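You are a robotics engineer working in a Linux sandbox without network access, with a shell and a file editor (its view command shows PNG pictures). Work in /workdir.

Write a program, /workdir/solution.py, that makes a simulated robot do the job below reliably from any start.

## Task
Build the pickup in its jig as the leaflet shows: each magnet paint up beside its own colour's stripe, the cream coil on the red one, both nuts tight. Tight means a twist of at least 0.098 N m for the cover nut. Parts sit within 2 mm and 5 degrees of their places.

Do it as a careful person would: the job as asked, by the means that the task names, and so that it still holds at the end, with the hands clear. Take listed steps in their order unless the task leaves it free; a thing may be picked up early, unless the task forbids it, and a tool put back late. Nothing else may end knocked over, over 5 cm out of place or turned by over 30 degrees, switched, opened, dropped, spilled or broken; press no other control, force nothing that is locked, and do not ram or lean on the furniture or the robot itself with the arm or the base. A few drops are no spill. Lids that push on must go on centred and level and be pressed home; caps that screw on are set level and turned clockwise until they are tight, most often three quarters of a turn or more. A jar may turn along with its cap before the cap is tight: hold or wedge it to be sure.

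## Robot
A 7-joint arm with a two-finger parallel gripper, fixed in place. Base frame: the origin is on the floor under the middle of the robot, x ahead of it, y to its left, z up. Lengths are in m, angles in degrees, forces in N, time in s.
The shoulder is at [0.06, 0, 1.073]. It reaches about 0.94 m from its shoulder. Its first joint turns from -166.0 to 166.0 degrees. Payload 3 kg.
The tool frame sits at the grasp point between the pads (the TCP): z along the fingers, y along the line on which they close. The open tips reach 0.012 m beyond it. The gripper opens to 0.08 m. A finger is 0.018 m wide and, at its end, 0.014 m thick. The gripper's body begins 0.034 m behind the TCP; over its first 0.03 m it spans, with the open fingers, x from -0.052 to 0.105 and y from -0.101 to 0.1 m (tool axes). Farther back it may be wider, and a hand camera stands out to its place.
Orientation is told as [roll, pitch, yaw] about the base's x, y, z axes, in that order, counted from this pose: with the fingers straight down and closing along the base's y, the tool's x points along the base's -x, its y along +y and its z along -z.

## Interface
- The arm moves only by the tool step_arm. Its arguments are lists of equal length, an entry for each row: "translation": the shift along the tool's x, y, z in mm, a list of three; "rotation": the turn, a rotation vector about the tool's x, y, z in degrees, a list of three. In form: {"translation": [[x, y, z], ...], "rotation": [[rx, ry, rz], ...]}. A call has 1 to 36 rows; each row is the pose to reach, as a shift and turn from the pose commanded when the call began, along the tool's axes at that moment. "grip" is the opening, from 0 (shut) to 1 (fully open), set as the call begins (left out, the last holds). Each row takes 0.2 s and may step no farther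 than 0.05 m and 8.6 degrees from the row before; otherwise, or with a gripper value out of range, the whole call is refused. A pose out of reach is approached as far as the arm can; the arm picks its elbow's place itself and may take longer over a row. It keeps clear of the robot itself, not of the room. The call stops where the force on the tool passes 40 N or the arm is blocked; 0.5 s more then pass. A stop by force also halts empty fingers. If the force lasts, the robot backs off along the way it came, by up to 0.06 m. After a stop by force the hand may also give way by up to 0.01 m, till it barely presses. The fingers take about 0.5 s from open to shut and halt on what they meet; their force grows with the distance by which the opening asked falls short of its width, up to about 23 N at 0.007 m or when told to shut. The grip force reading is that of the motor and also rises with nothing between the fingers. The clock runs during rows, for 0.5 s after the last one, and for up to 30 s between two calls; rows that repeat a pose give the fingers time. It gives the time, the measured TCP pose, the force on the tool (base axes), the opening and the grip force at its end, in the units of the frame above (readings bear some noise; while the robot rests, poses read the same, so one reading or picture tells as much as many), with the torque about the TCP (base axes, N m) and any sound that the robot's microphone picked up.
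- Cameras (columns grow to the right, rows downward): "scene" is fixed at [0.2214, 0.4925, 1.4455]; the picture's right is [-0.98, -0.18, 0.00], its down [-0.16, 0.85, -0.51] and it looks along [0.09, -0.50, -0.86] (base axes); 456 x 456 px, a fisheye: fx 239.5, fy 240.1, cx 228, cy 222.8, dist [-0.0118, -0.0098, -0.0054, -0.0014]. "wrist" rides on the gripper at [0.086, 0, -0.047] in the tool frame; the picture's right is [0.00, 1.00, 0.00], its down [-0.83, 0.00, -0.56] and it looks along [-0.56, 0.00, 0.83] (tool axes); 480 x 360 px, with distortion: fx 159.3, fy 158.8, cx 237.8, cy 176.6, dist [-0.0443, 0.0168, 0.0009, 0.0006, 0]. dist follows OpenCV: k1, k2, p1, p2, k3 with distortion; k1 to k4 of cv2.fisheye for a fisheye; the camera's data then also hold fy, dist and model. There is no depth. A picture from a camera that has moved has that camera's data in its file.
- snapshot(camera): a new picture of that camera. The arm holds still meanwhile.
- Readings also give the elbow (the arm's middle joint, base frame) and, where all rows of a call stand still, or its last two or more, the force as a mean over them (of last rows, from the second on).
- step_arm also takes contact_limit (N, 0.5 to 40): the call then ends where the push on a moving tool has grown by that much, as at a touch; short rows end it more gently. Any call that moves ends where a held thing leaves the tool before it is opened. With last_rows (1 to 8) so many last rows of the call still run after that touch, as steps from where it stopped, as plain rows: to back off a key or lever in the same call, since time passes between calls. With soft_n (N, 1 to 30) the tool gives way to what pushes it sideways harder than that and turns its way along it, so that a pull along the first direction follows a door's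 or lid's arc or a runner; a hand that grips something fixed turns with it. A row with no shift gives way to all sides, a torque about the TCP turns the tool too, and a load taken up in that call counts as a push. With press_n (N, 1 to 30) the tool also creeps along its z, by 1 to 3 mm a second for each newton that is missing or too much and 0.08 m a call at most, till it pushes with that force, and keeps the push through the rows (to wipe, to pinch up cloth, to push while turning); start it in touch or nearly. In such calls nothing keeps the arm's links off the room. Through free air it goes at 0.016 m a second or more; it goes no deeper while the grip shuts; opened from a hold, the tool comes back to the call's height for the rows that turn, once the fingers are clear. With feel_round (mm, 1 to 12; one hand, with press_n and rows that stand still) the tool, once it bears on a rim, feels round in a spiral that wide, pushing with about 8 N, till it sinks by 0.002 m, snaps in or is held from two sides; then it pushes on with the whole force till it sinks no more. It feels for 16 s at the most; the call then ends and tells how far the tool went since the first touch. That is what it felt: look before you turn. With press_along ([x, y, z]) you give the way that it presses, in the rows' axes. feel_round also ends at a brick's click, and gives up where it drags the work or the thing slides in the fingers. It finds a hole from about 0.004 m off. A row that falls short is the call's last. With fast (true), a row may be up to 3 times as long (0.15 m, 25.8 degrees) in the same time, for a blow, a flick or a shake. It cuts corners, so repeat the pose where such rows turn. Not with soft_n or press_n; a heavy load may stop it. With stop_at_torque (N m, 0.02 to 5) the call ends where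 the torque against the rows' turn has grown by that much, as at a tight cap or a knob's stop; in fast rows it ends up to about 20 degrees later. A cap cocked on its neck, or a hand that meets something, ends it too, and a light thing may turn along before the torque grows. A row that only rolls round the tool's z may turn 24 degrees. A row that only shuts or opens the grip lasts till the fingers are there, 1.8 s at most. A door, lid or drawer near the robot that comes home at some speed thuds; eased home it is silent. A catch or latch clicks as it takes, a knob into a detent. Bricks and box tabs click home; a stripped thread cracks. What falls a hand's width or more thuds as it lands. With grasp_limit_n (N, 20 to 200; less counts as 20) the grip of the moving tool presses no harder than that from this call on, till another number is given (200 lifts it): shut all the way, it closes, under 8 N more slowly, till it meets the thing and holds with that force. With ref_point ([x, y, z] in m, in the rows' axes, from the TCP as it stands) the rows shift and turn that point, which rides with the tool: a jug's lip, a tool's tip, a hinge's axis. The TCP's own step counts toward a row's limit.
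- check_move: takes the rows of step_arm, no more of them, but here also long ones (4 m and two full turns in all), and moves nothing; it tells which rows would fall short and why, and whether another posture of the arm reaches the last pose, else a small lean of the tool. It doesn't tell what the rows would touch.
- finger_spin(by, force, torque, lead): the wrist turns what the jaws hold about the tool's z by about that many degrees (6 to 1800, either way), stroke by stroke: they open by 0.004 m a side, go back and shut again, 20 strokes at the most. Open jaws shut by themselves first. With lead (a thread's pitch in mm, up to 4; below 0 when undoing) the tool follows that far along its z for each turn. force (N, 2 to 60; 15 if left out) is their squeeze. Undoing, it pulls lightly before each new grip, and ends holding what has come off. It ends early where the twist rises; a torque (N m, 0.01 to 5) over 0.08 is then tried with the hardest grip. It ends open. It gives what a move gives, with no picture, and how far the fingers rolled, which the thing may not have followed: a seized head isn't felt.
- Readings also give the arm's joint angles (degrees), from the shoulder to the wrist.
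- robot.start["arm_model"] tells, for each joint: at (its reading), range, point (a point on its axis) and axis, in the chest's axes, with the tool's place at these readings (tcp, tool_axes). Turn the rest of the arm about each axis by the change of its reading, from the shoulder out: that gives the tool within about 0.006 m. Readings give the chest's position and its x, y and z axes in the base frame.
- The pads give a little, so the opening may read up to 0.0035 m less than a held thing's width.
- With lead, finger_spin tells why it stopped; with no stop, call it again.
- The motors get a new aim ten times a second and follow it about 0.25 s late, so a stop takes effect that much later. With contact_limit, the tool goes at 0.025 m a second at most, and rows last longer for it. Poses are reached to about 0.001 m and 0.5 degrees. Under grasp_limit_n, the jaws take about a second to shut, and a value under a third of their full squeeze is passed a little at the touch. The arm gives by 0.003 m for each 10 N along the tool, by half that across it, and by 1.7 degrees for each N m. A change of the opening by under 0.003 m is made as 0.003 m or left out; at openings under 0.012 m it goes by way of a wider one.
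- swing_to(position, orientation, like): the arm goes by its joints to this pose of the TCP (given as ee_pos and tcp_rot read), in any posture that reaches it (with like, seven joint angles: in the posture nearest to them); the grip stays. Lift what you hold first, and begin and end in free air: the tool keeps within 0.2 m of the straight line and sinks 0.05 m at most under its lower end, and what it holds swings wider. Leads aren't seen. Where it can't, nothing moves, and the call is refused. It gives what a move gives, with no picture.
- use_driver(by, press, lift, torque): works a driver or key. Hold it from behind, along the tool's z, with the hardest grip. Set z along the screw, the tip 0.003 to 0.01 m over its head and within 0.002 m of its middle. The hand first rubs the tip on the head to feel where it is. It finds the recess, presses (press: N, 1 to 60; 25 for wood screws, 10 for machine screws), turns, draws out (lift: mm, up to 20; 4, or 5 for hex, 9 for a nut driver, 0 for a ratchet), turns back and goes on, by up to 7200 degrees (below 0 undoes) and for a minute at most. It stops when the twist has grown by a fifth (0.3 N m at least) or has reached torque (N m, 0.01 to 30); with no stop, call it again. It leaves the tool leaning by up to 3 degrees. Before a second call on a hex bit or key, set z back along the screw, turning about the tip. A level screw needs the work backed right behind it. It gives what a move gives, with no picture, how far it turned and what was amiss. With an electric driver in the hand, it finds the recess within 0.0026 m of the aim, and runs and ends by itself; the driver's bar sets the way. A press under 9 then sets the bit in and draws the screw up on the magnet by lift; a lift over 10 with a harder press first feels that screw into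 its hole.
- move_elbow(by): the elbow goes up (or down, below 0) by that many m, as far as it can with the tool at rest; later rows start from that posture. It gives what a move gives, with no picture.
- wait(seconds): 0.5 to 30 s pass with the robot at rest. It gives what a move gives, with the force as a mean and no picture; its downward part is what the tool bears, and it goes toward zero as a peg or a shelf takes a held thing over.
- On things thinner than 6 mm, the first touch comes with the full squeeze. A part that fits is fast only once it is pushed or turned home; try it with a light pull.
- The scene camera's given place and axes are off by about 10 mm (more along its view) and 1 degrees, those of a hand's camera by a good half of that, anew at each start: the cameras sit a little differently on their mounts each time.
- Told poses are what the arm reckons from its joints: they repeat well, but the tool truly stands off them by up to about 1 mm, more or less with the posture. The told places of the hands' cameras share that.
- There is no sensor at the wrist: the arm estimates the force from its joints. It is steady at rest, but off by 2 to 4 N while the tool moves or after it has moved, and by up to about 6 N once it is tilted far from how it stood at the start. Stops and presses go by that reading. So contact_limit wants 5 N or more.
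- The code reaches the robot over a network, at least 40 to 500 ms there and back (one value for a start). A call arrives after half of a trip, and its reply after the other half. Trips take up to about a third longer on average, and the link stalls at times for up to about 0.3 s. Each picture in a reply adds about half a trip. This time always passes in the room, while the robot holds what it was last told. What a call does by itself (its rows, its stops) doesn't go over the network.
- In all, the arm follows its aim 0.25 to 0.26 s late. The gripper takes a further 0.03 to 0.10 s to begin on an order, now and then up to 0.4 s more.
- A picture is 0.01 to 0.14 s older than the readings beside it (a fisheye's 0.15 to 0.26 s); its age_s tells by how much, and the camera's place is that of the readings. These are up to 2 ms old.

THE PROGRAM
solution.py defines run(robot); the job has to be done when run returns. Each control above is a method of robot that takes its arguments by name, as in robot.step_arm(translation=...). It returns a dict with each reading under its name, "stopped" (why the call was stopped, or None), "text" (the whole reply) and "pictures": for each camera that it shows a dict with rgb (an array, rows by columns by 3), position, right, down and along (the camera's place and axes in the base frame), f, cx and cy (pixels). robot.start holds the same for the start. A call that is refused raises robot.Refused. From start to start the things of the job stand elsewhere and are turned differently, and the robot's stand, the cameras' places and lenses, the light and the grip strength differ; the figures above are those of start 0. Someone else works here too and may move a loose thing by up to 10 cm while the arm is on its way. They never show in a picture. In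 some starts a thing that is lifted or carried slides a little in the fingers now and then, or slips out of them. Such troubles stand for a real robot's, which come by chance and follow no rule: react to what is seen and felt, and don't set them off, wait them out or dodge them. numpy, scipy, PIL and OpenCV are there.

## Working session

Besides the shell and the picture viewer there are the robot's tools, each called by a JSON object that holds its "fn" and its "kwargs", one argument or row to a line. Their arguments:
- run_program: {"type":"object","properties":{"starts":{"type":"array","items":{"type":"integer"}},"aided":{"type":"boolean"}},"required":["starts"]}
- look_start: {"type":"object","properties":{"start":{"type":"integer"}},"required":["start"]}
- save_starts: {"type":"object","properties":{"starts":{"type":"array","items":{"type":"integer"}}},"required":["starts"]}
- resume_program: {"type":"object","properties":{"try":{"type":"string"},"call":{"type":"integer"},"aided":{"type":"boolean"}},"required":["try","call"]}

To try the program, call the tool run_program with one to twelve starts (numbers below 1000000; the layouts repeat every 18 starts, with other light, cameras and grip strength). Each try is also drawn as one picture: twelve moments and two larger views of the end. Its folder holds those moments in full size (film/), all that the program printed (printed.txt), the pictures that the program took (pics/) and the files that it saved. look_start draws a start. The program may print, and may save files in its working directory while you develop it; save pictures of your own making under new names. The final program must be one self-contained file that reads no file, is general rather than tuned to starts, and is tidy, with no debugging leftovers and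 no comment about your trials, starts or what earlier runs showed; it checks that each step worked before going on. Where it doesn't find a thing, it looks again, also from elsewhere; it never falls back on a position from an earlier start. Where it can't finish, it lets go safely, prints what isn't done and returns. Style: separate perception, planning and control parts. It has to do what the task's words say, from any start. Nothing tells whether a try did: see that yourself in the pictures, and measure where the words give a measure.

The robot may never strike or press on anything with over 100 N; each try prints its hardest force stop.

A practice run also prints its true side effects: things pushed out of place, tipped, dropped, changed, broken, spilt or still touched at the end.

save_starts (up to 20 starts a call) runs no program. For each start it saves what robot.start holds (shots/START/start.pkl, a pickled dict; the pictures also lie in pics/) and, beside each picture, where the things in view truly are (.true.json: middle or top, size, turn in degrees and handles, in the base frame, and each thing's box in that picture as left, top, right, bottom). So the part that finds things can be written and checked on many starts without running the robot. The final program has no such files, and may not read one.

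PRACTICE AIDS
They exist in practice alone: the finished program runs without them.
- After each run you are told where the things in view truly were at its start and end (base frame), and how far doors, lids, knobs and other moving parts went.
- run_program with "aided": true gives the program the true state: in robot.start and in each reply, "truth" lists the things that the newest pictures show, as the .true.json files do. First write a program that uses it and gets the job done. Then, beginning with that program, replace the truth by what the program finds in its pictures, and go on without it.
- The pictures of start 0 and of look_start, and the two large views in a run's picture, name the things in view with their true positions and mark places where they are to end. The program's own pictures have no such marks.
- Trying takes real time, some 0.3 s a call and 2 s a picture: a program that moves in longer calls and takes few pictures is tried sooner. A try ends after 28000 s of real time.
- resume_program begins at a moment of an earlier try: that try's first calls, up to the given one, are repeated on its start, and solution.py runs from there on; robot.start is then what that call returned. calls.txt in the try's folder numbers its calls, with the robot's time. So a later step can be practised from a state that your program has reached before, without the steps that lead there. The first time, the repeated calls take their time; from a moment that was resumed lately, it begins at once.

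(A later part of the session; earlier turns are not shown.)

View /workdir/v/a.png

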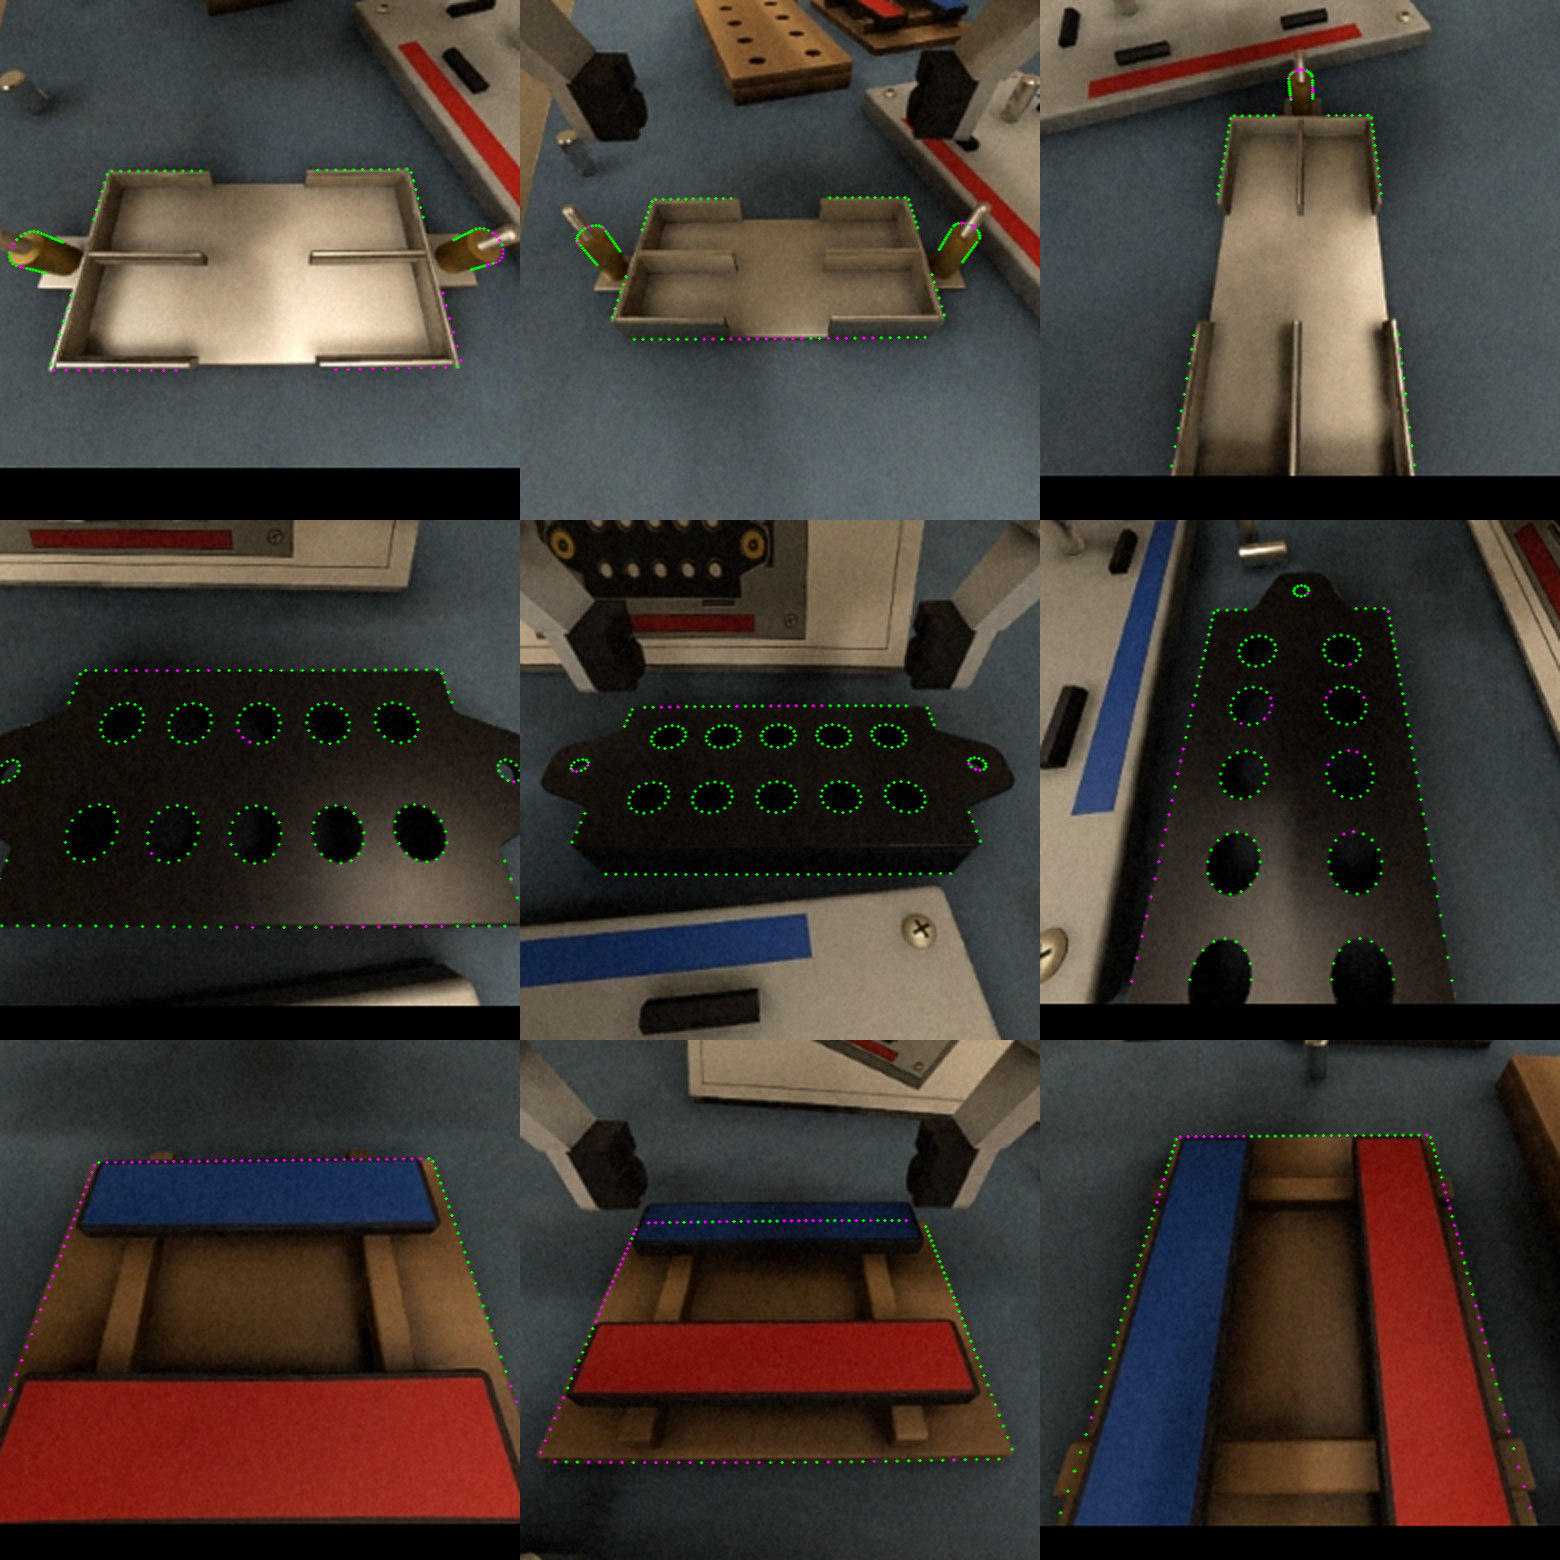

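```bash
cd /workdir && ls && ls src runs && wc -l src/*.py && cat src/p1_camera.py src/p2_view.py
```

```text
base.py
cal1.py
crop.py
data.py
dbg.py
dims.py
fk.py
geo.py
lib0.py
m.py
mk.sh
pics
runs
sheet.py
shots
solution.py
src
start0
t1.py
t10.py
t11.py
t12.py
t2.py
t3.py
t4.py
t5.py
t6.py
t7.py
t8.py
t9.py
v
x1.npy
x3.npy
runs:
002_start4
003_start0
004_start1
005_start1
006_start1
006_start19
007_start1
008_start1
009_start0
009_start1
009_start10
009_start11
009_start2
009_start3
009_start4
009_start5
009_start6
009_start7
009_start8
009_start9
010_start12
010_start13
010_start14
010_start15
010_start16
010_start17
010_start9
011_start12
012_start12
012_start15
013_start12
014_start12
014_start30
015_start12

src:
p1_camera.py
p2_view.py
p3_edges.py
p4_jig.py
p5_parts.py
p7_arm.py
x_survey.py
x_unhook.py
   98 src/p1_camera.py
  144 src/p2_view.py
  139 src/p3_edges.py
   57 src/p4_jig.py
  112 src/p5_parts.py
   57 src/p7_arm.py
   39 src/x_survey.py
   22 src/x_unhook.py
  668 total
"""Builds the five-string pickup in its jig, following the leaflet.

The file has four parts: geometry of the work, perception, planning and control.
Lengths are in metres and angles in degrees, in the robot's base frame unless stated.
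"""
from dataclasses import dataclass, field, replace
from functools import cached_property
from itertools import product

import cv2
import numpy as np
from scipy import ndimage
from scipy.optimize import least_squares
from scipy.spatial.transform import Rotation

MM = 0.001
UP = np.array([0.0, 0.0, 1.0])
BENCH_Z = 0.74
SHOULDER = np.array([0.06, 0.0, 1.073])

# The hand: nominal camera mount (columns: right, down, along) and fingers, in the tool frame.
CAMERA_AT = np.array([0.086, 0.0, -0.047])
CAMERA_AXES = Rotation.from_euler("y", -34.15, degrees=True).as_matrix() @ np.array(
    [[0.0, -1.0, 0.0], [1.0, 0.0, 0.0], [0.0, 0.0, 1.0]])
FINGERS_DOWN = np.diag([-1.0, 1.0, -1.0])
TIP = 12.3 * MM
FULL_GAP = 0.08


def turn(axis, degrees):
    return Rotation.from_euler(axis, degrees, degrees=True).as_matrix()


def wrap(angle, period=360.0):
    return (angle + period / 2) % period - period / 2


def heading(yaw):
    return np.array([np.cos(np.radians(yaw)), np.sin(np.radians(yaw)), 0.0])


def bearing(vector):
    return float(np.degrees(np.arctan2(vector[1], vector[0])))


def flat_distance(a, b):
    return float(np.hypot(a[0] - b[0], a[1] - b[1]))


@dataclass(frozen=True)
class Pose:
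    """A rigid placement: origin p and axes R."""
    p: np.ndarray
    R: np.ndarray = field(default_factory=lambda: np.eye(3))

    @staticmethod
    def level(p, yaw=0.0):
        return Pose(np.array(p, float), turn("z", yaw))

    @staticmethod
    def tool(p, yaw, lean=0.0):
        """Fingers down, the camera looking along yaw; a positive lean raises the camera's side."""
        return Pose(np.array(p, float), turn("z", yaw) @ FINGERS_DOWN @ turn("y", lean))

    def __matmul__(self, other):
        return Pose(self.p + self.R @ other.p, self.R @ other.R)

    def inverse(self):
        return Pose(-self.R.T @ self.p, self.R.T)

    def at(self, points):
        return np.asarray(points, float) @ self.R.T + self.p

    def local(self, points):
        return (np.asarray(points, float) - self.p) @ self.R

    def shifted(self, by):
        return Pose(self.p + by, self.R)

    def lifted(self, by):
        return self.shifted(by * UP)

    def at_height(self, z):
        return self.lifted(z - self.p[2])

    def angle_to(self, other):
        return float(np.degrees(Rotation.from_matrix(self.R.T @ other.R).magnitude()))

    @property
    def yaw(self):
        """Heading of the frame, read from its y axis, so that it suits parts and the tool alike."""
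        return wrap(bearing(self.R[:, 1]) - 90.0)

    @property
    def tilt(self):
        return float(np.degrees(np.arccos(min(1.0, abs(self.R[2, 2])))))


# ======================================================================================
# Perception: pictures
# ======================================================================================

class View:
    """A picture with its camera; `mount` corrects the hand camera's told place (3 shifts, 3 turns)."""

    def __init__(self, picture, mount=np.zeros(6), gap=FULL_GAP):
        self.lens = picture
        self.gap = gap
        self.rgb = picture["rgb"].astype(np.float32)
        left, _, right = np.linalg.svd(np.array([picture[k] for k in ("right", "down", "along")], float).T)
        self.told = Pose(np.array(picture["position"], float), left @ right)
        self.tool = self.told @ Pose(CAMERA_AT, CAMERA_AXES).inverse()
        self.remount(mount)

    def remount(self, mount):
        self.camera = self.told @ Pose(np.array(mount[:3]), Rotation.from_rotvec(mount[3:]).as_matrix())

    def project(self, points):
        q = self.camera.local(points)
        depth = np.maximum(q[..., 2], 1e-4)
        x, y = q[..., 0] / depth, q[..., 1] / depth
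        r2 = x * x + y * y
        if self.lens["model"] == "fisheye":
            theta = np.arctan(np.sqrt(r2))
            bent = theta * (1 + sum(k * theta ** (2 * i + 2) for i, k in enumerate(self.lens["dist"])))
            x, y = (c * bent / np.sqrt(r2 + 1e-12) for c in (x, y))
        else:
            k1, k2, p1, p2, k3 = self.lens["dist"]
            radial = 1 + r2 * (k1 + r2 * (k2 + r2 * k3))
            x, y = (x * radial + 2 * p1 * x * y + p2 * (r2 + 2 * x * x),
                    y * radial + p1 * (r2 + 2 * y * y) + 2 * p2 * x * y)
        pixels = np.stack([self.lens["f"] * x + self.lens["cx"], self.lens["fy"] * y + self.lens["cy"]], -1)
        return np.clip(pixels, -5000, 5000)

    def sample(self, pixels):
        pixels = pixels.astype(np.float32)
        return cv2.remap(self.rgb, pixels[..., 0], pixels[..., 1], cv2.INTER_CUBIC, borderMode=cv2.BORDER_REPLICATE)

    @cached_property
    def bench_tint(self):
        """Tint of the bare bench, which is the bluer part of what lies before the camera."""
        middle = Pose.level(self.camera.p + 0.1 * self.camera.R[:, 2]).at_height(BENCH_Z)
        colours, seen = Sheet(middle, 0.25, 0.25, 5 * MM).lay(self)
        tints = tint_of(colours)[seen]
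        warmth = tints[:, 1] - tints[:, 2]
        return np.median(tints[warmth <= np.quantile(warmth, 0.3)], 0)

    def sees(self, points, margin=4):
        """Which points are in the picture and not behind the hand."""
        pixels = self.project(points)
        height, width = self.rgb.shape[:2]
        seen = (pixels > margin).all(-1) & (pixels[..., 0] < width - 1 - margin) & (pixels[..., 1] < height - 1 - margin)
        if self.lens["model"] == "fisheye":
            return seen & (np.hypot(pixels[..., 0] - width / 2, pixels[..., 1] - height / 2) < 0.55 * width)
        eye = self.tool.local(self.camera.p)
        ray = self.tool.local(points) - eye
        ray = np.where(np.abs(ray) < 1e-9, 1e-9, ray)
        half = self.gap / 2
        hand = [((-0.04, -0.11, -0.08), (0.024, 0.11, -0.031))]
        for side in (-1, 1):
            hand += [((-0.011, side * (half - 0.002), -0.012), (0.011, side * (half + 0.016), TIP + 0.002)),
                     ((-0.013, side * (half - 0.001), -0.04), (0.013, side * (half + 0.028), -0.006))]
        for one, other in hand:
            a, b = (np.array(one) - eye) / ray, (np.array(other) - eye) / ray
            enter, leave = np.minimum(a, b).max(-1), np.maximum(a, b).min(-1)
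            seen &= ~((enter < leave) & (enter > 0) & (enter < 1))
        return seen


def tint_of(rgb):
    """Log brightness, redness and blueness; exposure and colour cast only add constants to these."""
    red, green, blue = np.moveaxis(np.log(np.maximum(rgb, 0) + 8.0), -1, 0)
    return np.stack([(red + green + blue) / 3, red - green, blue - green], -1)


def ramp(value, low, high):
    return np.clip((value - low) / (high - low), 0.0, 1.0).astype(np.float32)


class Sheet:
    """A level grid in the plane of `frame`, on which pictures are laid out as if seen from above."""

    def __init__(self, frame, half_x, half_y, cell):
        self.frame, self.cell = frame, cell
        self.x = np.arange(-round(half_x / cell), round(half_x / cell) + 1) * cell
        self.y = np.arange(-round(half_y / cell), round(half_y / cell) + 1) * cell
        x, y = np.meshgrid(self.x, self.y)
        self.points = frame.at(np.stack([x, y, np.zeros_like(x)], -1))

    def lay(self, view, z=None):
        """The picture's colours at height z, and where it shows anything."""
        points = self.points if z is None else self.points + (z - self.frame.p[2]) * UP
        return view.sample(view.project(points)), view.sees(points)

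    def index(self, points):
        """Column and row (fractional) of points."""
        local = self.frame.local(points)
        return np.stack([(local[..., 0] - self.x[0]) / self.cell, (local[..., 1] - self.y[0]) / self.cell], -1)

    def search(self, layers, score, yaws, count=1, apart=0.05):
        """Best placements [(score, pose)] of a pattern; score(mean) rates it by means of named layers over rectangles."""
        shape = self.points.shape[:2]
        size = int(np.hypot(*shape)) + 1
        centre = np.array(shape[::-1]) / 2 - 0.5
        best, best_yaw = np.full(shape, -np.inf, np.float32), np.zeros(shape, np.float32)
        for yaw in yaws:
            spin = cv2.getRotationMatrix2D(tuple(centre), float(yaw), 1.0)
            spin[:, 2] += size / 2 - centre
            turned = {}

            def mean(layer, x, y, length, width):
                if layer not in turned:
                    turned[layer] = cv2.warpAffine(layers[layer].astype(np.float32), spin, (size, size))
                box = tuple(2 * int(side * MM / self.cell / 2) + 1 for side in (length, width))
                shift = (-round(y * MM / self.cell), -round(x * MM / self.cell))
                return np.roll(cv2.blur(turned[layer], box), shift, (0, 1))

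            rated = cv2.warpAffine(score(mean).astype(np.float32), spin, shape[::-1],
                                   flags=cv2.INTER_LINEAR | cv2.WARP_INVERSE_MAP)
            best_yaw[rated > best] = yaw
            best = np.maximum(best, rated)
        return [(value, Pose.level(self.points[spot], self.frame.yaw + best_yaw[spot]))
                for value, spot in self.peaks(best, count, apart)]

    def covered(self, pose, length, width):
        """The cells under a rectangle (mm) centred on the pose."""
        local = np.abs(Pose.level(pose.p, pose.yaw).local(self.points))
        return (local[..., 0] <= length * MM / 2) & (local[..., 1] <= width * MM / 2)

    def disc(self, radius):
        cells = 2 * round(radius / self.cell) + 1
        return cv2.getStructuringElement(cv2.MORPH_ELLIPSE, (cells, cells))

    def peaks(self, rated, count, apart):
        rated, found = rated.copy(), []
        for _ in range(count):
            spot = np.unravel_index(np.argmax(rated), rated.shape)
            found.append((float(rated[spot]), spot))
            cv2.circle(rated, (int(spot[1]), int(spot[0])), round(apart / self.cell), -1e9, -1)
        return found
```

```bash
cd /workdir && cat src/p3_edges.py src/p4_jig.py src/p5_parts.py
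```

```text
# ======================================================================================
# Perception: fitting outlines to pictures
# ======================================================================================

@dataclass
class Edges:
    """Points on a thing's edges, with the way each runs and how the tint on its left differs from its right."""
    points: np.ndarray
    along: np.ndarray
    contrast: np.ndarray

    def __add__(self, other):
        return Edges(*(np.vstack(pair) for pair in zip(vars(self).values(), vars(other).values())))

    def only(self, keep):
        return Edges(*(column[keep] for column in vars(self).values()))

    def turned_from(self, eye):
        """Which points of a counter-clockwise rim lie on the side that faces away from `eye`."""
        return (np.cross(self.along, UP) * (self.points - eye)).sum(1) > 0

    def far_side(self, eye):
        return self.only(self.turned_from(eye))

    def near_side(self, eye):
        return self.only(~self.turned_from(eye))


BRIGHTER, DARKER = np.array([1.0, 0.0, 0.0]), np.array([-1.0, 0.0, 0.0])
REDDER, BLUER = np.array([0.0, 1.0, 0.0]), np.array([0.0, -0.7, 0.7])
WARMER, YELLOWER = -BLUER, np.array([0.0, 0.0, -1.0])
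EITHER = np.zeros(3)


def stroke(corners, contrast, spacing=2.5, inset=1.2):
    """Edges along a chain of corners given in mm."""
    points, along = [], []
    for a, b in zip(np.array(corners[:-1], float), np.array(corners[1:], float)):
        length = np.linalg.norm(b - a)
        for s in np.linspace(inset, length - inset, max(2, round(length / spacing))):
            points.append((a + (b - a) * s / length) * MM)
            along.append((b - a) / length)
    return Edges(np.array(points), np.array(along), np.tile(contrast, (len(points), 1)))


def oblong(x, y, z, length, width, contrast):
    corners = [(x + i * length / 2, y + j * width / 2, z) for i, j in ((-1, -1), (1, -1), (1, 1), (-1, 1), (-1, -1))]
    return joined([stroke(corners[k:k + 2], contrast, spacing=min(3.0, (length, width)[k % 2] / 8)) for k in range(4)])


def ring(x, y, z, radius, contrast, count=24):
    angle = np.arange(count) * 2 * np.pi / count
    points = np.c_[x + radius * np.cos(angle), y + radius * np.sin(angle), np.full(count, z)] * MM
    return Edges(points, np.c_[-np.sin(angle), np.cos(angle), 0 * angle], np.tile(contrast, (count, 1)))


def flanks(x, y, low, high, radius, eye, contrast):
    """The two sides of an upright cylinder, as seen from `eye`."""
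    towards = eye / MM - (x, y, 0)
    spread = np.degrees(np.arccos(radius / max(np.hypot(*towards[:2]), radius)))
    right, left = (np.array([x, y, 0]) + radius * heading(bearing(towards) + way * spread) for way in (1, -1))
    return (stroke([right + low * UP, right + high * UP], contrast, spacing=1.5)
            + stroke([left + high * UP, left + low * UP], contrast, spacing=1.5))


def joined(edges):
    return sum(edges[1:], edges[0])


@dataclass
class Trace:
    """Where a picture shows a thing's edges: for each model point the pixel, the normal and a weight."""
    view: View
    points: np.ndarray
    pixels: np.ndarray
    normals: np.ndarray
    weights: np.ndarray

    def misfit(self, pose):
        return ((self.view.project(pose.at(self.points)) - self.pixels) * self.normals).sum(1)


def trace_edges(view, edges, pose, reach):
    """Looks across each projected edge, `reach` pixels either way, for the step of the right kind."""
    edges = edges.only(view.sees(pose.at(edges.points)))
    if not len(edges.points):
        return Trace(view, edges.points, np.zeros((0, 2)), np.zeros((0, 2)), np.zeros(0))
    pixels = view.project(pose.at(edges.points))
    tangent = view.project(pose.at(edges.points + 1e-4 * edges.along)) - pixels
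    tangent /= np.linalg.norm(tangent, axis=1, keepdims=True) + 1e-12
    normals = np.c_[tangent[:, 1], -tangent[:, 0]]
    steps = np.arange(-round(4 * reach) - 8, round(4 * reach) + 9) / 4
    across = pixels[:, None] + steps[:, None] * normals[:, None]
    profile = sum(view.sample(across + k * tangent[:, None]) for k in (-1, 0, 1)) / 3
    profile = ndimage.gaussian_filter1d(profile, 2.4, axis=1)
    slope = np.linalg.norm(np.gradient(profile, 0.25, axis=1), axis=2)
    change = (np.gradient(tint_of(profile), axis=1) * edges.contrast[:, None]).sum(2)
    crest = (slope >= np.roll(slope, 1, 1)) & (slope > np.roll(slope, -1, 1)) & (change >= 0) & (np.abs(steps) <= reach)
    merit = np.where(crest, slope * np.exp(-0.5 * (steps / reach) ** 2), 0.0)
    row, best = np.arange(len(pixels)), np.clip(merit.argmax(1), 1, len(steps) - 2)
    before, peak, after = (slope[row, best + k] for k in (-1, 0, 1))
    offset = steps[best] + np.clip((before - after) / np.minimum(before - 2 * peak + after, -1e-6), -2, 2) / 8
    return Trace(view, edges.points, pixels + offset[:, None] * normals, normals,
                 np.where(merit.max(1) > 0, peak / (peak + 4.0), 0.0))


def nudged(pose, change):
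    """The pose shifted (mm) and turned (degrees) along its own axes."""
    return pose @ Pose(np.array(change[:3]) * MM, Rotation.from_rotvec(change[3:], degrees=True).as_matrix())


LYING_FLAT = (20, 20, 0, 0, 0, 20)
ANY_WAY = (10, 10, 10, 10, 10, 10)


def fit_pose(views, outline, pose, freedom=LYING_FLAT, reaches=(3.0, 2.0, 1.5)):
    """Fits `outline(eye)` to the views; freedom is the doubt on each axis. Gives the pose and the share of edges met."""
    free = np.flatnonzero(freedom)
    doubt = np.array(freedom, float)[free]

    def posed(values):
        change = np.zeros(6)
        change[free] = values
        return nudged(pose, change)

    def traces(values, reach):
        now = posed(values)
        return [trace_edges(view, outline(now.local(view.camera.p)), now, reach) for view in views]

    values = np.zeros(len(free))
    for reach in reaches:
        found = traces(values, reach)
        values = least_squares(
            lambda v: np.concatenate([t.misfit(posed(v)) * t.weights for t in found] + [0.5 * v / doubt]),
            values, loss="cauchy", f_scale=reach / 4, diff_step=None, max_nfev=25).x
    met = np.concatenate([(np.abs(t.misfit(posed(values))) < 0.8) & (t.weights > 0.25) for t in traces(values, 2.5)])
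    return posed(values), float(met.sum() / max(len(met), 12))


# ======================================================================================
# Perception: the jig, and the hand camera's true mount
# ======================================================================================

JIG_Z = BENCH_Z + 12 * MM
JIG_STRIPES = oblong(0, -43, 0, 120, 10, REDDER) + oblong(0, 43, 0, 120, 10, BLUER)


def spot_jig(view, sheet=None, yaws=range(0, 360, 5)):
    """Likely places [(score, pose)] of the jig: a pale plate between a red and a blue stripe."""
    if sheet is None:
        middle = view.camera.p + 0.45 * view.camera.R[:, 2]
        sheet = Sheet(Pose.level([middle[0], middle[1], JIG_Z]), 0.6, 0.6, 4 * MM)
    colours, seen = sheet.lay(view)
    tint = tint_of(colours)
    light, red, blue = np.moveaxis(tint, -1, 0) * seen
    layers = dict(light=light, red=red, blue=blue - red, seen=seen)

    def score(mean):
        def over(layer, *box):
            return mean(layer, *box) / np.maximum(mean("seen", *box), 0.2)

        plate, near, far = (0, 0, 130, 44), (0, -43, 116, 7), (0, 43, 116, 7)
        ends = (over("red", -80, -43, 20, 7) + over("red", 80, -43, 20, 7)) / 2
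        cues = [over("red", *near) - np.maximum(over("red", *plate), ends), over("blue", *far) - over("blue", *plate),
                over("light", *plate) - np.maximum(over("light", *far), over("light", *near)) + 0.2]
        shown = np.minimum.reduce([mean("seen", *box) for box in (plate, near, far)])
        return (0.7 * np.minimum.reduce(cues) + 0.3 * cues[0]) * ramp(shown, 0.3, 0.7)

    return sheet.search(layers, score, yaws, count=3, apart=0.1)


def calibrate(views, jig):
    """The mount correction and jig pose that explain all views, and the misfit left in pixels."""
    traces = []
    for view in views:
        rough = spot_jig(view, Sheet(jig, 0.14, 0.1, 1.5 * MM), range(-6, 7, 2))[0][1]
        pose, met = fit_pose([view], lambda eye: JIG_STRIPES, rough, (10, 10, 10, 1, 1, 5), (7, 5, 3, 2))
        if met > 0.6:
            traces.append(trace_edges(view, JIG_STRIPES, pose, 1.5))
    if len(traces) < len(views) - 2:
        return np.zeros(6), jig, np.inf

    def unpack(values):
        return np.r_[values[:3] * MM, np.radians(values[3:6])], nudged(jig, np.r_[values[6:9], 0, 0, values[9]])

    def misfits(values):
        mount, pose = unpack(values)
        for view in views:
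            view.remount(mount)
        return np.concatenate([trace.misfit(pose) * trace.weights for trace in traces])

    rough = least_squares(misfits, np.zeros(10), loss="soft_l1", f_scale=2.0).x
    values = least_squares(misfits, rough, loss="soft_l1", f_scale=0.4).x
    return *unpack(values), float(np.median(np.abs(misfits(values))))


# ======================================================================================
# Perception: what the parts look like (mm, from the middle of each part's underside)
# ======================================================================================

D = dict(tray_l=101.0, tray_w=53.0, wall=14.5, gap=16.0, post_x=61.0, post_r=5.0, post_z=23.5, ear_x=68.0, ear_w=8.0, floor=2.0,
         paint_l=94.0, paint_w=20.0, coil_r=5.0, coil_w=11.5, coil_l=48.0, pitch=18.0, coil_z=14.0,
         cov_r=5.6, cov_y=12.9, cov_l=105.5, cov_w=57.5, cov_z=16.0, cov_ear=61.3, cov_er=2.65, cov_low=0.0,
         nut_r=7.5, nut_h=2.2, nut_z=11.0, pole_r=4.6, pole_z=20.0, lie_r=4.7, lie_l=20.0, rest_l=120.0, rest_w=96.0, rest_z=4.0,
         hold_x=33.0, hold_y=18.0, hold_r=5.3, hold_z=16.0, mag_z=6.0)


def baseplate_outline(eye):
    rim = oblong(0, 0, D['wall'], D['tray_l'], D['tray_w'], EITHER).far_side(eye)
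    rim = rim.only((np.abs(rim.points[:, 0]) > (D['gap'] + 1) * MM) & (np.abs(rim.points[:, 1]) > 9 * MM))
    foot = oblong(0, 0, 0, D['tray_l'], D['tray_w'], EITHER).near_side(eye)
    edges = [rim, foot.only(np.abs(foot.points[:, 1]) > 9 * MM)]
    for x in (-D['post_x'], D['post_x']):
        edges += [flanks(x, 0, 10, D['post_z'], D['post_r'], eye, YELLOWER), ring(x, 0, D['post_z'], D['post_r'], YELLOWER).far_side(eye)]
    return joined(edges)


def magnet_outline(paint):
    return lambda eye: oblong(0, 0, D['mag_z'], D['paint_l'], D['paint_w'], paint)


def coil_outline(shade):
    def outline(eye):
        top = oblong(0, 0, D['coil_z'], 2 * D['coil_l'], 2 * D['coil_w'], shade)
        top = top.only((np.abs(top.points[:, 0]) < 37 * MM) | (np.abs(top.points[:, 1]) < 3 * MM))
        holes = [ring(k * D['pitch'], 0, D['coil_z'], D['coil_r'], DARKER) for k in range(-2, 3)]
        return joined([top if shade is BRIGHTER else top.far_side(eye)] + holes)
    return outline


def cover_outline(eye):
    top, foot = oblong(0, 0, D['cov_z'], D['cov_l'], D['cov_w'], DARKER).far_side(eye), oblong(0, 0, D['cov_low'], D['cov_l'], D['cov_w'], DARKER).near_side(eye)
    holes = [ring(k * D['pitch'], y, D['cov_z'], D['cov_r'], DARKER, 16) for k in range(-2, 3) for y in (-D['cov_y'], D['cov_y'])]
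    holes += [ring(x, 0, D['cov_z'], D['cov_er'], EITHER, 12) for x in (-D['cov_ear'], D['cov_ear'])]
    return joined([side.only(np.abs(side.points[:, 1]) > 17 * MM) for side in (top, foot)] + holes)


def nut_outline(eye):
    return ring(0, 0, D['nut_z'], D['nut_r'], BRIGHTER + YELLOWER, 32) + ring(0, 0, D['nut_z'], D['nut_h'], DARKER, 12)


def pole_outline(eye):
    return ring(0, 0, D['pole_z'], D['pole_r'], WARMER, 32)


def lying_pole_outline(eye):
    return oblong(0, 0, 6, D['lie_l'], 2 * D['lie_r'], WARMER)


def rest_outline(eye):
    return oblong(0, 0, D['rest_z'], D['rest_l'], D['rest_w'], WARMER).far_side(eye) + oblong(0, 0, 0, D['rest_l'], D['rest_w'], WARMER).near_side(eye)


def holder_outline(eye):
    return joined([ring(k * D['hold_x'], y, D['hold_z'], D['hold_r'], DARKER, 12) for k in range(-2, 3) for y in (-D['hold_y'], D['hold_y'])])


def bar(material, length, width):
    """Pattern of a bar: terms (weight, material, x, y, length, width)."""
    return [(1, material, 0, 0, length - 4, width - 4)] + [
        term for side in (-1, 1) for term in ((-0.3, material, 0, side * (width / 2 + 5), length, 4),
                                              (-0.2, material, side * (length / 2 + 5), 0, 4, width))]


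@dataclass(frozen=True, eq=False)
class Kind:
    name: str
    size: tuple
    outline: object
    pattern: list = ()
    blocks: list = ()    # (x, y, length, width, top), where the plain box of `size` is too coarse


BASEPLATE = Kind("baseplate", (136, 53, 36), baseplate_outline,
                 bar("pale", 101, 53) + [(0.4, "brass", x, 0, 10, 10) for x in (-61, 61)],
                 [(0, 0, 101, 53, 14.5), (-59.5, 0, 17, 16, 36), (59.5, 0, 17, 16, 36)])
RED_MAGNET = Kind("red magnet", (96, 22, 6), magnet_outline(REDDER), bar("red", 96, 22))
BLUE_MAGNET = Kind("blue magnet", (96, 22, 6), magnet_outline(BLUER), bar("blue", 96, 22))
CREAM_COIL = Kind("cream coil", (96, 23, 14), coil_outline(BRIGHTER),
                  bar("pale", 96, 23) + [(-0.1, "pale", x, 0, 5, 5) for x in range(-36, 37, 18)])
BLACK_COIL = Kind("black coil", (96, 23, 14), coil_outline(DARKER), bar("dark", 96, 23))
COVER = Kind("cover", (142, 58, 16), cover_outline, bar("dark", 105, 58)[:1] + [
    (weight, "dark", side * x, side * y, length, width) for side in (-1, 1)
    for weight, x, y, length, width in ((-0.3, 0, 35, 105, 4), (0.1, 62, 0, 12, 12))],
             [(0, 0, 106, 58, 16), (0, 0, 142, 26, 16)])
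REST = Kind("magnet rest", (120, 96, 14), rest_outline, bar("wood or paint", 120, 96) + [(-0.5, "hole", 0, 0, 110, 90)],
            [(0, 0, 120, 96, 4), (-29, 0, 8, 96, 14), (29, 0, 8, 96, 14)])
HOLDER = Kind("pole holder", (170, 76, 16), holder_outline, bar("wood", 170, 76))
JIG = Kind("jig", (186, 100, 12), None, blocks=[(0, 0, 186, 100, 12), (0, 0, 150, 66, 17)])
NUT = Kind("nut", (15, 15, 11), nut_outline)
POLE = Kind("pole piece", (9.4, 9.4, 20), pole_outline)
LYING_POLE = Kind("lying pole piece", (20, 9.4, 9.4), lying_pole_outline)


@dataclass(eq=False)
class Thing:
    kind: Kind
    pose: Pose

    def covers(self, sheet, margin=0.0):
        length, width, height = self.kind.size
        return [(sheet.covered(self.pose @ Pose.level([x * MM, y * MM, 0]), along + 2 * margin, across + 2 * margin), top)
                for x, y, along, across, top in self.kind.blocks or [(0, 0, length, width, height)]]

    def footprint(self, sheet, margin=0.0):
        return np.any([cells for cells, _ in self.covers(sheet, margin)], 0)
```

```bash
cd /workdir && cat src/p7_arm.py src/x_survey.py src/x_unhook.py data.py dbg.py mk.sh dims.py
```

```text
# ======================================================================================
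# Control: the arm
# ======================================================================================

class Arm:
    """Moves the tool through poses given in the frame that the hand camera's readings define."""

    def __init__(self, robot):
        self.robot = robot
        self.reply = robot.start
        self.mount = np.zeros(6)
        self.aim = self.reading()
        self.view = View(robot.start["pictures"]["wrist"])
        self.offset = self.view.tool.p - self.aim.p
        self.twist = np.eye(3)

    def reading(self):
        return Pose(np.array(self.reply["ee_pos"], float), turn("xyz", self.reply["tcp_rot"]) @ FINGERS_DOWN)

    @property
    def pose(self):
        """Where the tool is told to be."""
        return Pose(self.aim.p + self.offset, self.twist @ self.aim.R)

    @property
    def gap(self):
        return self.reply["finger_gap"]

    def look(self):
        picture = self.robot.snapshot(camera="wrist")["pictures"]["wrist"]
        self.view = View(picture, self.mount, self.gap)
        return self.view

    def follow(self, poses, **options):
        """Runs one row for each pose; False if the arm stopped on the way or fell short."""
        for first in range(0, len(poses), 36):
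            aims = [Pose(pose.p - self.offset, self.twist.T @ pose.R) for pose in poses[first:first + 36]]
            rows = [self.aim.inverse() @ aim for aim in aims]
            self.reply = self.robot.step_arm(
                translation=[(row.p / MM).tolist() for row in rows],
                rotation=[Rotation.from_matrix(row.R).as_rotvec(degrees=True).tolist() for row in rows], **options)
            reached = self.reading()
            if self.reply["stopped"] or np.linalg.norm(reached.p - aims[-1].p) > 12 * MM:
                self.aim = reached
                return False
            self.aim = aims[-1]
        return True

    @staticmethod
    def line(start, end, step=0.03, turn_step=7.0):
        swing = Rotation.from_matrix(start.R.T @ end.R).as_rotvec()
        count = int(np.ceil(max(np.linalg.norm(end.p - start.p) / step, start.angle_to(end) / turn_step, 1e-6)))
        return [Pose(start.p + (end.p - start.p) * k / count, start.R @ Rotation.from_rotvec(swing * k / count).as_matrix())
                for k in range(1, count + 1)]

    def move(self, target, step=0.03, **options):
        return self.follow(self.line(self.pose, target, step), **options)

def find_jig(arm, robot):
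    guesses = sorted(spot_jig(arm.view) + spot_jig(View(robot.start["pictures"]["scene"])), key=lambda g: -g[0])
    arm.move(arm.pose.at_height(max(1.05, arm.pose.p[2])))
    for score, guess in guesses:
        yaw = bearing(guess.p - SHOULDER)
        if flat_distance(guess.p, SHOULDER) > 0.85: continue
        arm.move(Pose.tool(guess.p - 0.1 * heading(yaw), yaw).at_height(1.05))
        score, jig = spot_jig(arm.look())[0]
        jig, met = fit_pose([arm.view], lambda eye: JIG_STRIPES, jig, (10, 10, 0, 0, 0, 5), (5, 3, 2))
        print('guess', guess.p, score, met, jig.p, jig.yaw)
        if score + met > 1.05 and met > 0.5:
            return jig

def run(robot):
    np.set_printoptions(suppress=True, precision=4, linewidth=200)
    robot = Tap(robot); arm = Arm(robot)
    robot.tag = 'find'
    jig = find_jig(arm, robot)
    bench = jig if jig.R[:, 1] @ (jig.p - SHOULDER) > 0 else jig @ Pose.level([0, 0, 0], 180)
    ahead = bench.yaw + 90
    views = []
    robot.tag = 'cal'
    for forward, height, spin, lean in ((0, 0.14, 0, 0), (0.05, 0.085, 0, 22), (0.03, 0.06, 0, 0), (-0.005, 0.085, 0, -22), (0.05, 0.065, -90, 0), (0.02, 0.1, -45, 0), (0.02, 0.1, 45, 0), (0.05, 0.065, 90, 0)):
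        t = Pose.tool(jig.p + forward * heading(ahead + spin) + height * UP, ahead + spin, lean)
        arm.follow(arm.line(arm.pose, t) + [t]); views.append(arm.look())
    arm.mount, jig, misfit = calibrate(views, jig)
    print('mount', arm.mount[:3] * 1000, np.degrees(arm.mount[3:]), 'jig', jig.p, jig.yaw, misfit)
    bench = jig if jig.R[:, 1] @ (jig.p - SHOULDER) > 0 else jig @ Pose.level([0, 0, 0], 180)
    arm.move(Pose.tool(jig.p + 0.14 * UP, ahead))
    robot.tag = 'survey'
    for k, x in enumerate((0.25, 0.06, -0.14, -0.34)):
        for y in (-0.15, -0.01, 0.12)[::1 if k % 2 else -1]:
            p = bench.at([x, y, 0.145]); r = flat_distance(p, SHOULDER)
            if r > 0.78: p[:2] = SHOULDER[:2] + (p[:2] - SHOULDER[:2]) * 0.78 / r
            if not arm.move(Pose.tool(p, ahead)): print('stopped', arm.reply['stopped'], p)
            arm.look()
    LOG[0]['mount'] = arm.mount; LOG[0]['jig'] = (jig.p, jig.yaw)
    dump()

def brief(r): return ' | '.join(l for l in r['text'].split('\n') if not l.startswith(('chest','ft_','wrist_t','grip_','finger_','truth')))[:300]
def pose_at(model, joints):
    pose = Pose(np.array(model["tcp"], float), np.array(model["tool_axes"], float).T)
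    for at, point, axis, angle in reversed(list(zip(model["at"], model["point"], model["axis"], joints))):
        spin = Rotation.from_rotvec(np.array(axis) / np.linalg.norm(axis) * (angle - at), degrees=True).as_matrix()
        pose = Pose(np.array(point) - spin @ point, spin) @ pose
    return pose.lifted(SHOULDER[2])
def run(robot):
    np.set_printoptions(suppress=True, precision=4, linewidth=200)
    model = robot.start['arm_model']
    q = np.array(robot.start['joint angles'], float)
    def sw(q):
        p = pose_at(model, q)
        try:
            r = robot.swing_to(position=p.p.tolist(), orientation=Rotation.from_matrix(p.R @ FINGERS_DOWN).as_euler('xyz', degrees=True).tolist(), like=list(map(float, q))); print(q, brief(r))
        except robot.Refused as e: print(q, p.p, e)
    opened = q.copy(); opened[3] = 50
    upright = np.array([q[0], -10, 0, 50, 0, 90, 0.]); upright[0] = 45
    front = np.array([45, 0, 0, 120, 0, 60, 0.])
    for a, b in ((q, opened), (opened, upright), (upright, front)):
        for k in (1, 2, 3): sw(a + (b - a) * k / 3)
import pickle,glob,os
import numpy as np
from m import *
np.set_printoptions(suppress=True,precision=4,linewidth=200)
def path(s):
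    return sorted(p for p in glob.glob(f'runs/0*_start{s}/log.pkl') if int(p.split('/')[1][:3])>=9)[-1]
STARTS=[s for s in range(18) if s!=12]
def load(s):
    L=pickle.load(open(path(s),'rb'))
    mount=L[0]['mount']; jig=Pose.level(*L[0]['jig'])
    views={}
    truth=[]
    for p in L:
        views.setdefault(p['tag'],[]).append(View(p,mount,p['gap']))
        for t in p['truth'] or []:
            if not any(t['name']==u['name'] and t['centre']==u['centre'] for u in truth): truth.append(t)
    return jig,views,truth
import pickle
LOG=[]
class Tap:
    """Development wrapper: keeps every picture with the truth."""
    def __init__(s,robot): s.r=robot; s.start=robot.start; s.Refused=robot.Refused; s.last=robot.start; s.n=0; s.tag=''
    def __getattr__(s,name):
        f=getattr(s.r,name)
        def g(**kw):
            r=f(**kw)
            if name!='check_move': s.n+=1
            if name=='snapshot':
                p=dict(r['pictures'][kw['camera']]); p.update(tag=s.tag,truth=r.get('truth'),gap=s.last['finger_gap'],ee_pos=s.last['ee_pos'],tcp_rot=s.last['tcp_rot'],call=s.n); LOG.append(p)
            elif 'ee_pos' in r: s.last=r
            return r
        return g
def dump(): pickle.dump(LOG,open('log.pkl','wb'))
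#!/bin/sh
cd /workdir; cat src/p[0-9]_*.py > m.py
from crop import *
import m,sys
KIND={'baseplate':BASEPLATE,'red magnet':RED_MAGNET,'blue magnet':BLUE_MAGNET,'cream coil':CREAM_COIL,'black coil':BLACK_COIL,'pickup cover':COVER,'magnet rest':REST,'pole holder':HOLDER,'cover nut':NUT,'pole piece':POLE}
def truth_pose(t): return Pose.level([*t['centre'][:2],round(t['foot_top_z'][0],3)],t['yaw'])
def overlay(v,outline,pose,half=100,k=3):
    im=crop(v,pose.p+0.01*UP,half,k)[::-1,::-1].copy()
    c=np.clip(np.round(v.project(pose.p+0.01*UP)).astype(int),-100,[580,460])
    tr=trace_edges(v,outline(pose.local(v.camera.p)),pose,2.0)
    for p,q,w in zip(v.project(pose.at(tr.points)),tr.pixels,tr.weights):
        a=((p-c+half+0.5)*k-0.5); b=((q-c+half+0.5)*k-0.5)
        cv2.circle(im,(round(a[0]*16),round(a[1]*16)),16,(0,255,0) if w>0.25 and np.linalg.norm(p-q)<0.8 else (255,0,255),-1,cv2.LINE_AA,4)
    return im[::-1,::-1]
def fit_dims(cases,outline,names):
    """cases: [(views,pose)]"""
    for it in range(4):
        cases=[(vs,fit_pose(vs,outline,p)[0]) for vs,p in cases]
        A=[];b=[];n=len(names)
        for ci,(vs,p) in enumerate(cases):
            for v in vs:
                eye=p.local(v.camera.p); e=outline(eye); keep=v.sees(p.at(e.points)); tr=trace_edges(v,e,p,1.5)
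                if not len(tr.points): continue
                r=tr.misfit(p); J=np.zeros((len(r),n+3*len(cases)))
                for i,k in enumerate(names):
                    m.D[k]+=1e-3; e2=outline(eye); m.D[k]-=1e-3
                    if len(e2.points)!=len(e.points): J=None; break
                    J[:,i]=(((v.project(p.at(e2.points[keep]))-tr.pixels)*tr.normals).sum(1)-r)/1e-3
                if J is None: continue
                for i,ax in enumerate((0,1,5)):
                    d=np.zeros(6); d[ax]=1e-3; J[:,n+3*ci+i]=(tr.misfit(nudged(p,d))-r)/1e-3
                w=tr.weights/np.sqrt(1+(r/0.4)**2); A.append(J*w[:,None]); b.append(-r*w)
        A=np.vstack(A+[0.3*np.eye(A[0].shape[1])]); b=np.concatenate(b+[np.zeros(A.shape[1])])
        x=np.linalg.lstsq(A,b,rcond=None)[0]
        for i,k in enumerate(names): m.D[k]+=1.3*x[i]
    print({k:round(m.D[k],2) for k in names},'rms',np.sqrt((b**2).mean()).round(3))
    return cases
if __name__=='__main__':
    V,L=load4()
    T=[]
    for p in L:
        for t in p.get('truth') or []:
            if not any(t['name']==u['name'] and t['centre']==u['centre'] for u in T): T.append(t)
    if not T: T=load(1)[2]
    g=lambda n:truth_pose([t for t in T if t['name']==n][0])
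    ims=[]
    for n,idx,names in (('baseplate',range(22,28),'tray_l tray_w wall post_x post_r post_z'),('cream coil',range(28,34),'coil_r coil_w coil_l pitch coil_z'),('black coil',range(34,40),'coil_r coil_w coil_l pitch coil_z'),
        ('pickup cover',range(40,46),'cov_r cov_y cov_l cov_w cov_z cov_ear cov_er pitch'),('red magnet',range(46,52),'paint_l paint_w mag_z'),('blue magnet',range(46,52),'paint_l paint_w mag_z'),('magnet rest',range(46,52),'rest_l rest_w rest_z')):
        print(n,end=' ')
        (vs,p),=fit_dims([([V[i] for i in idx],g(n))],KIND[n].outline,names.split())
        if n in('baseplate','pickup cover','magnet rest'): ims+=[overlay(vs[i],KIND[n].outline,p,130,2) for i in (0,1,3)]
    sheet(ims,'v/a.png',3)
```

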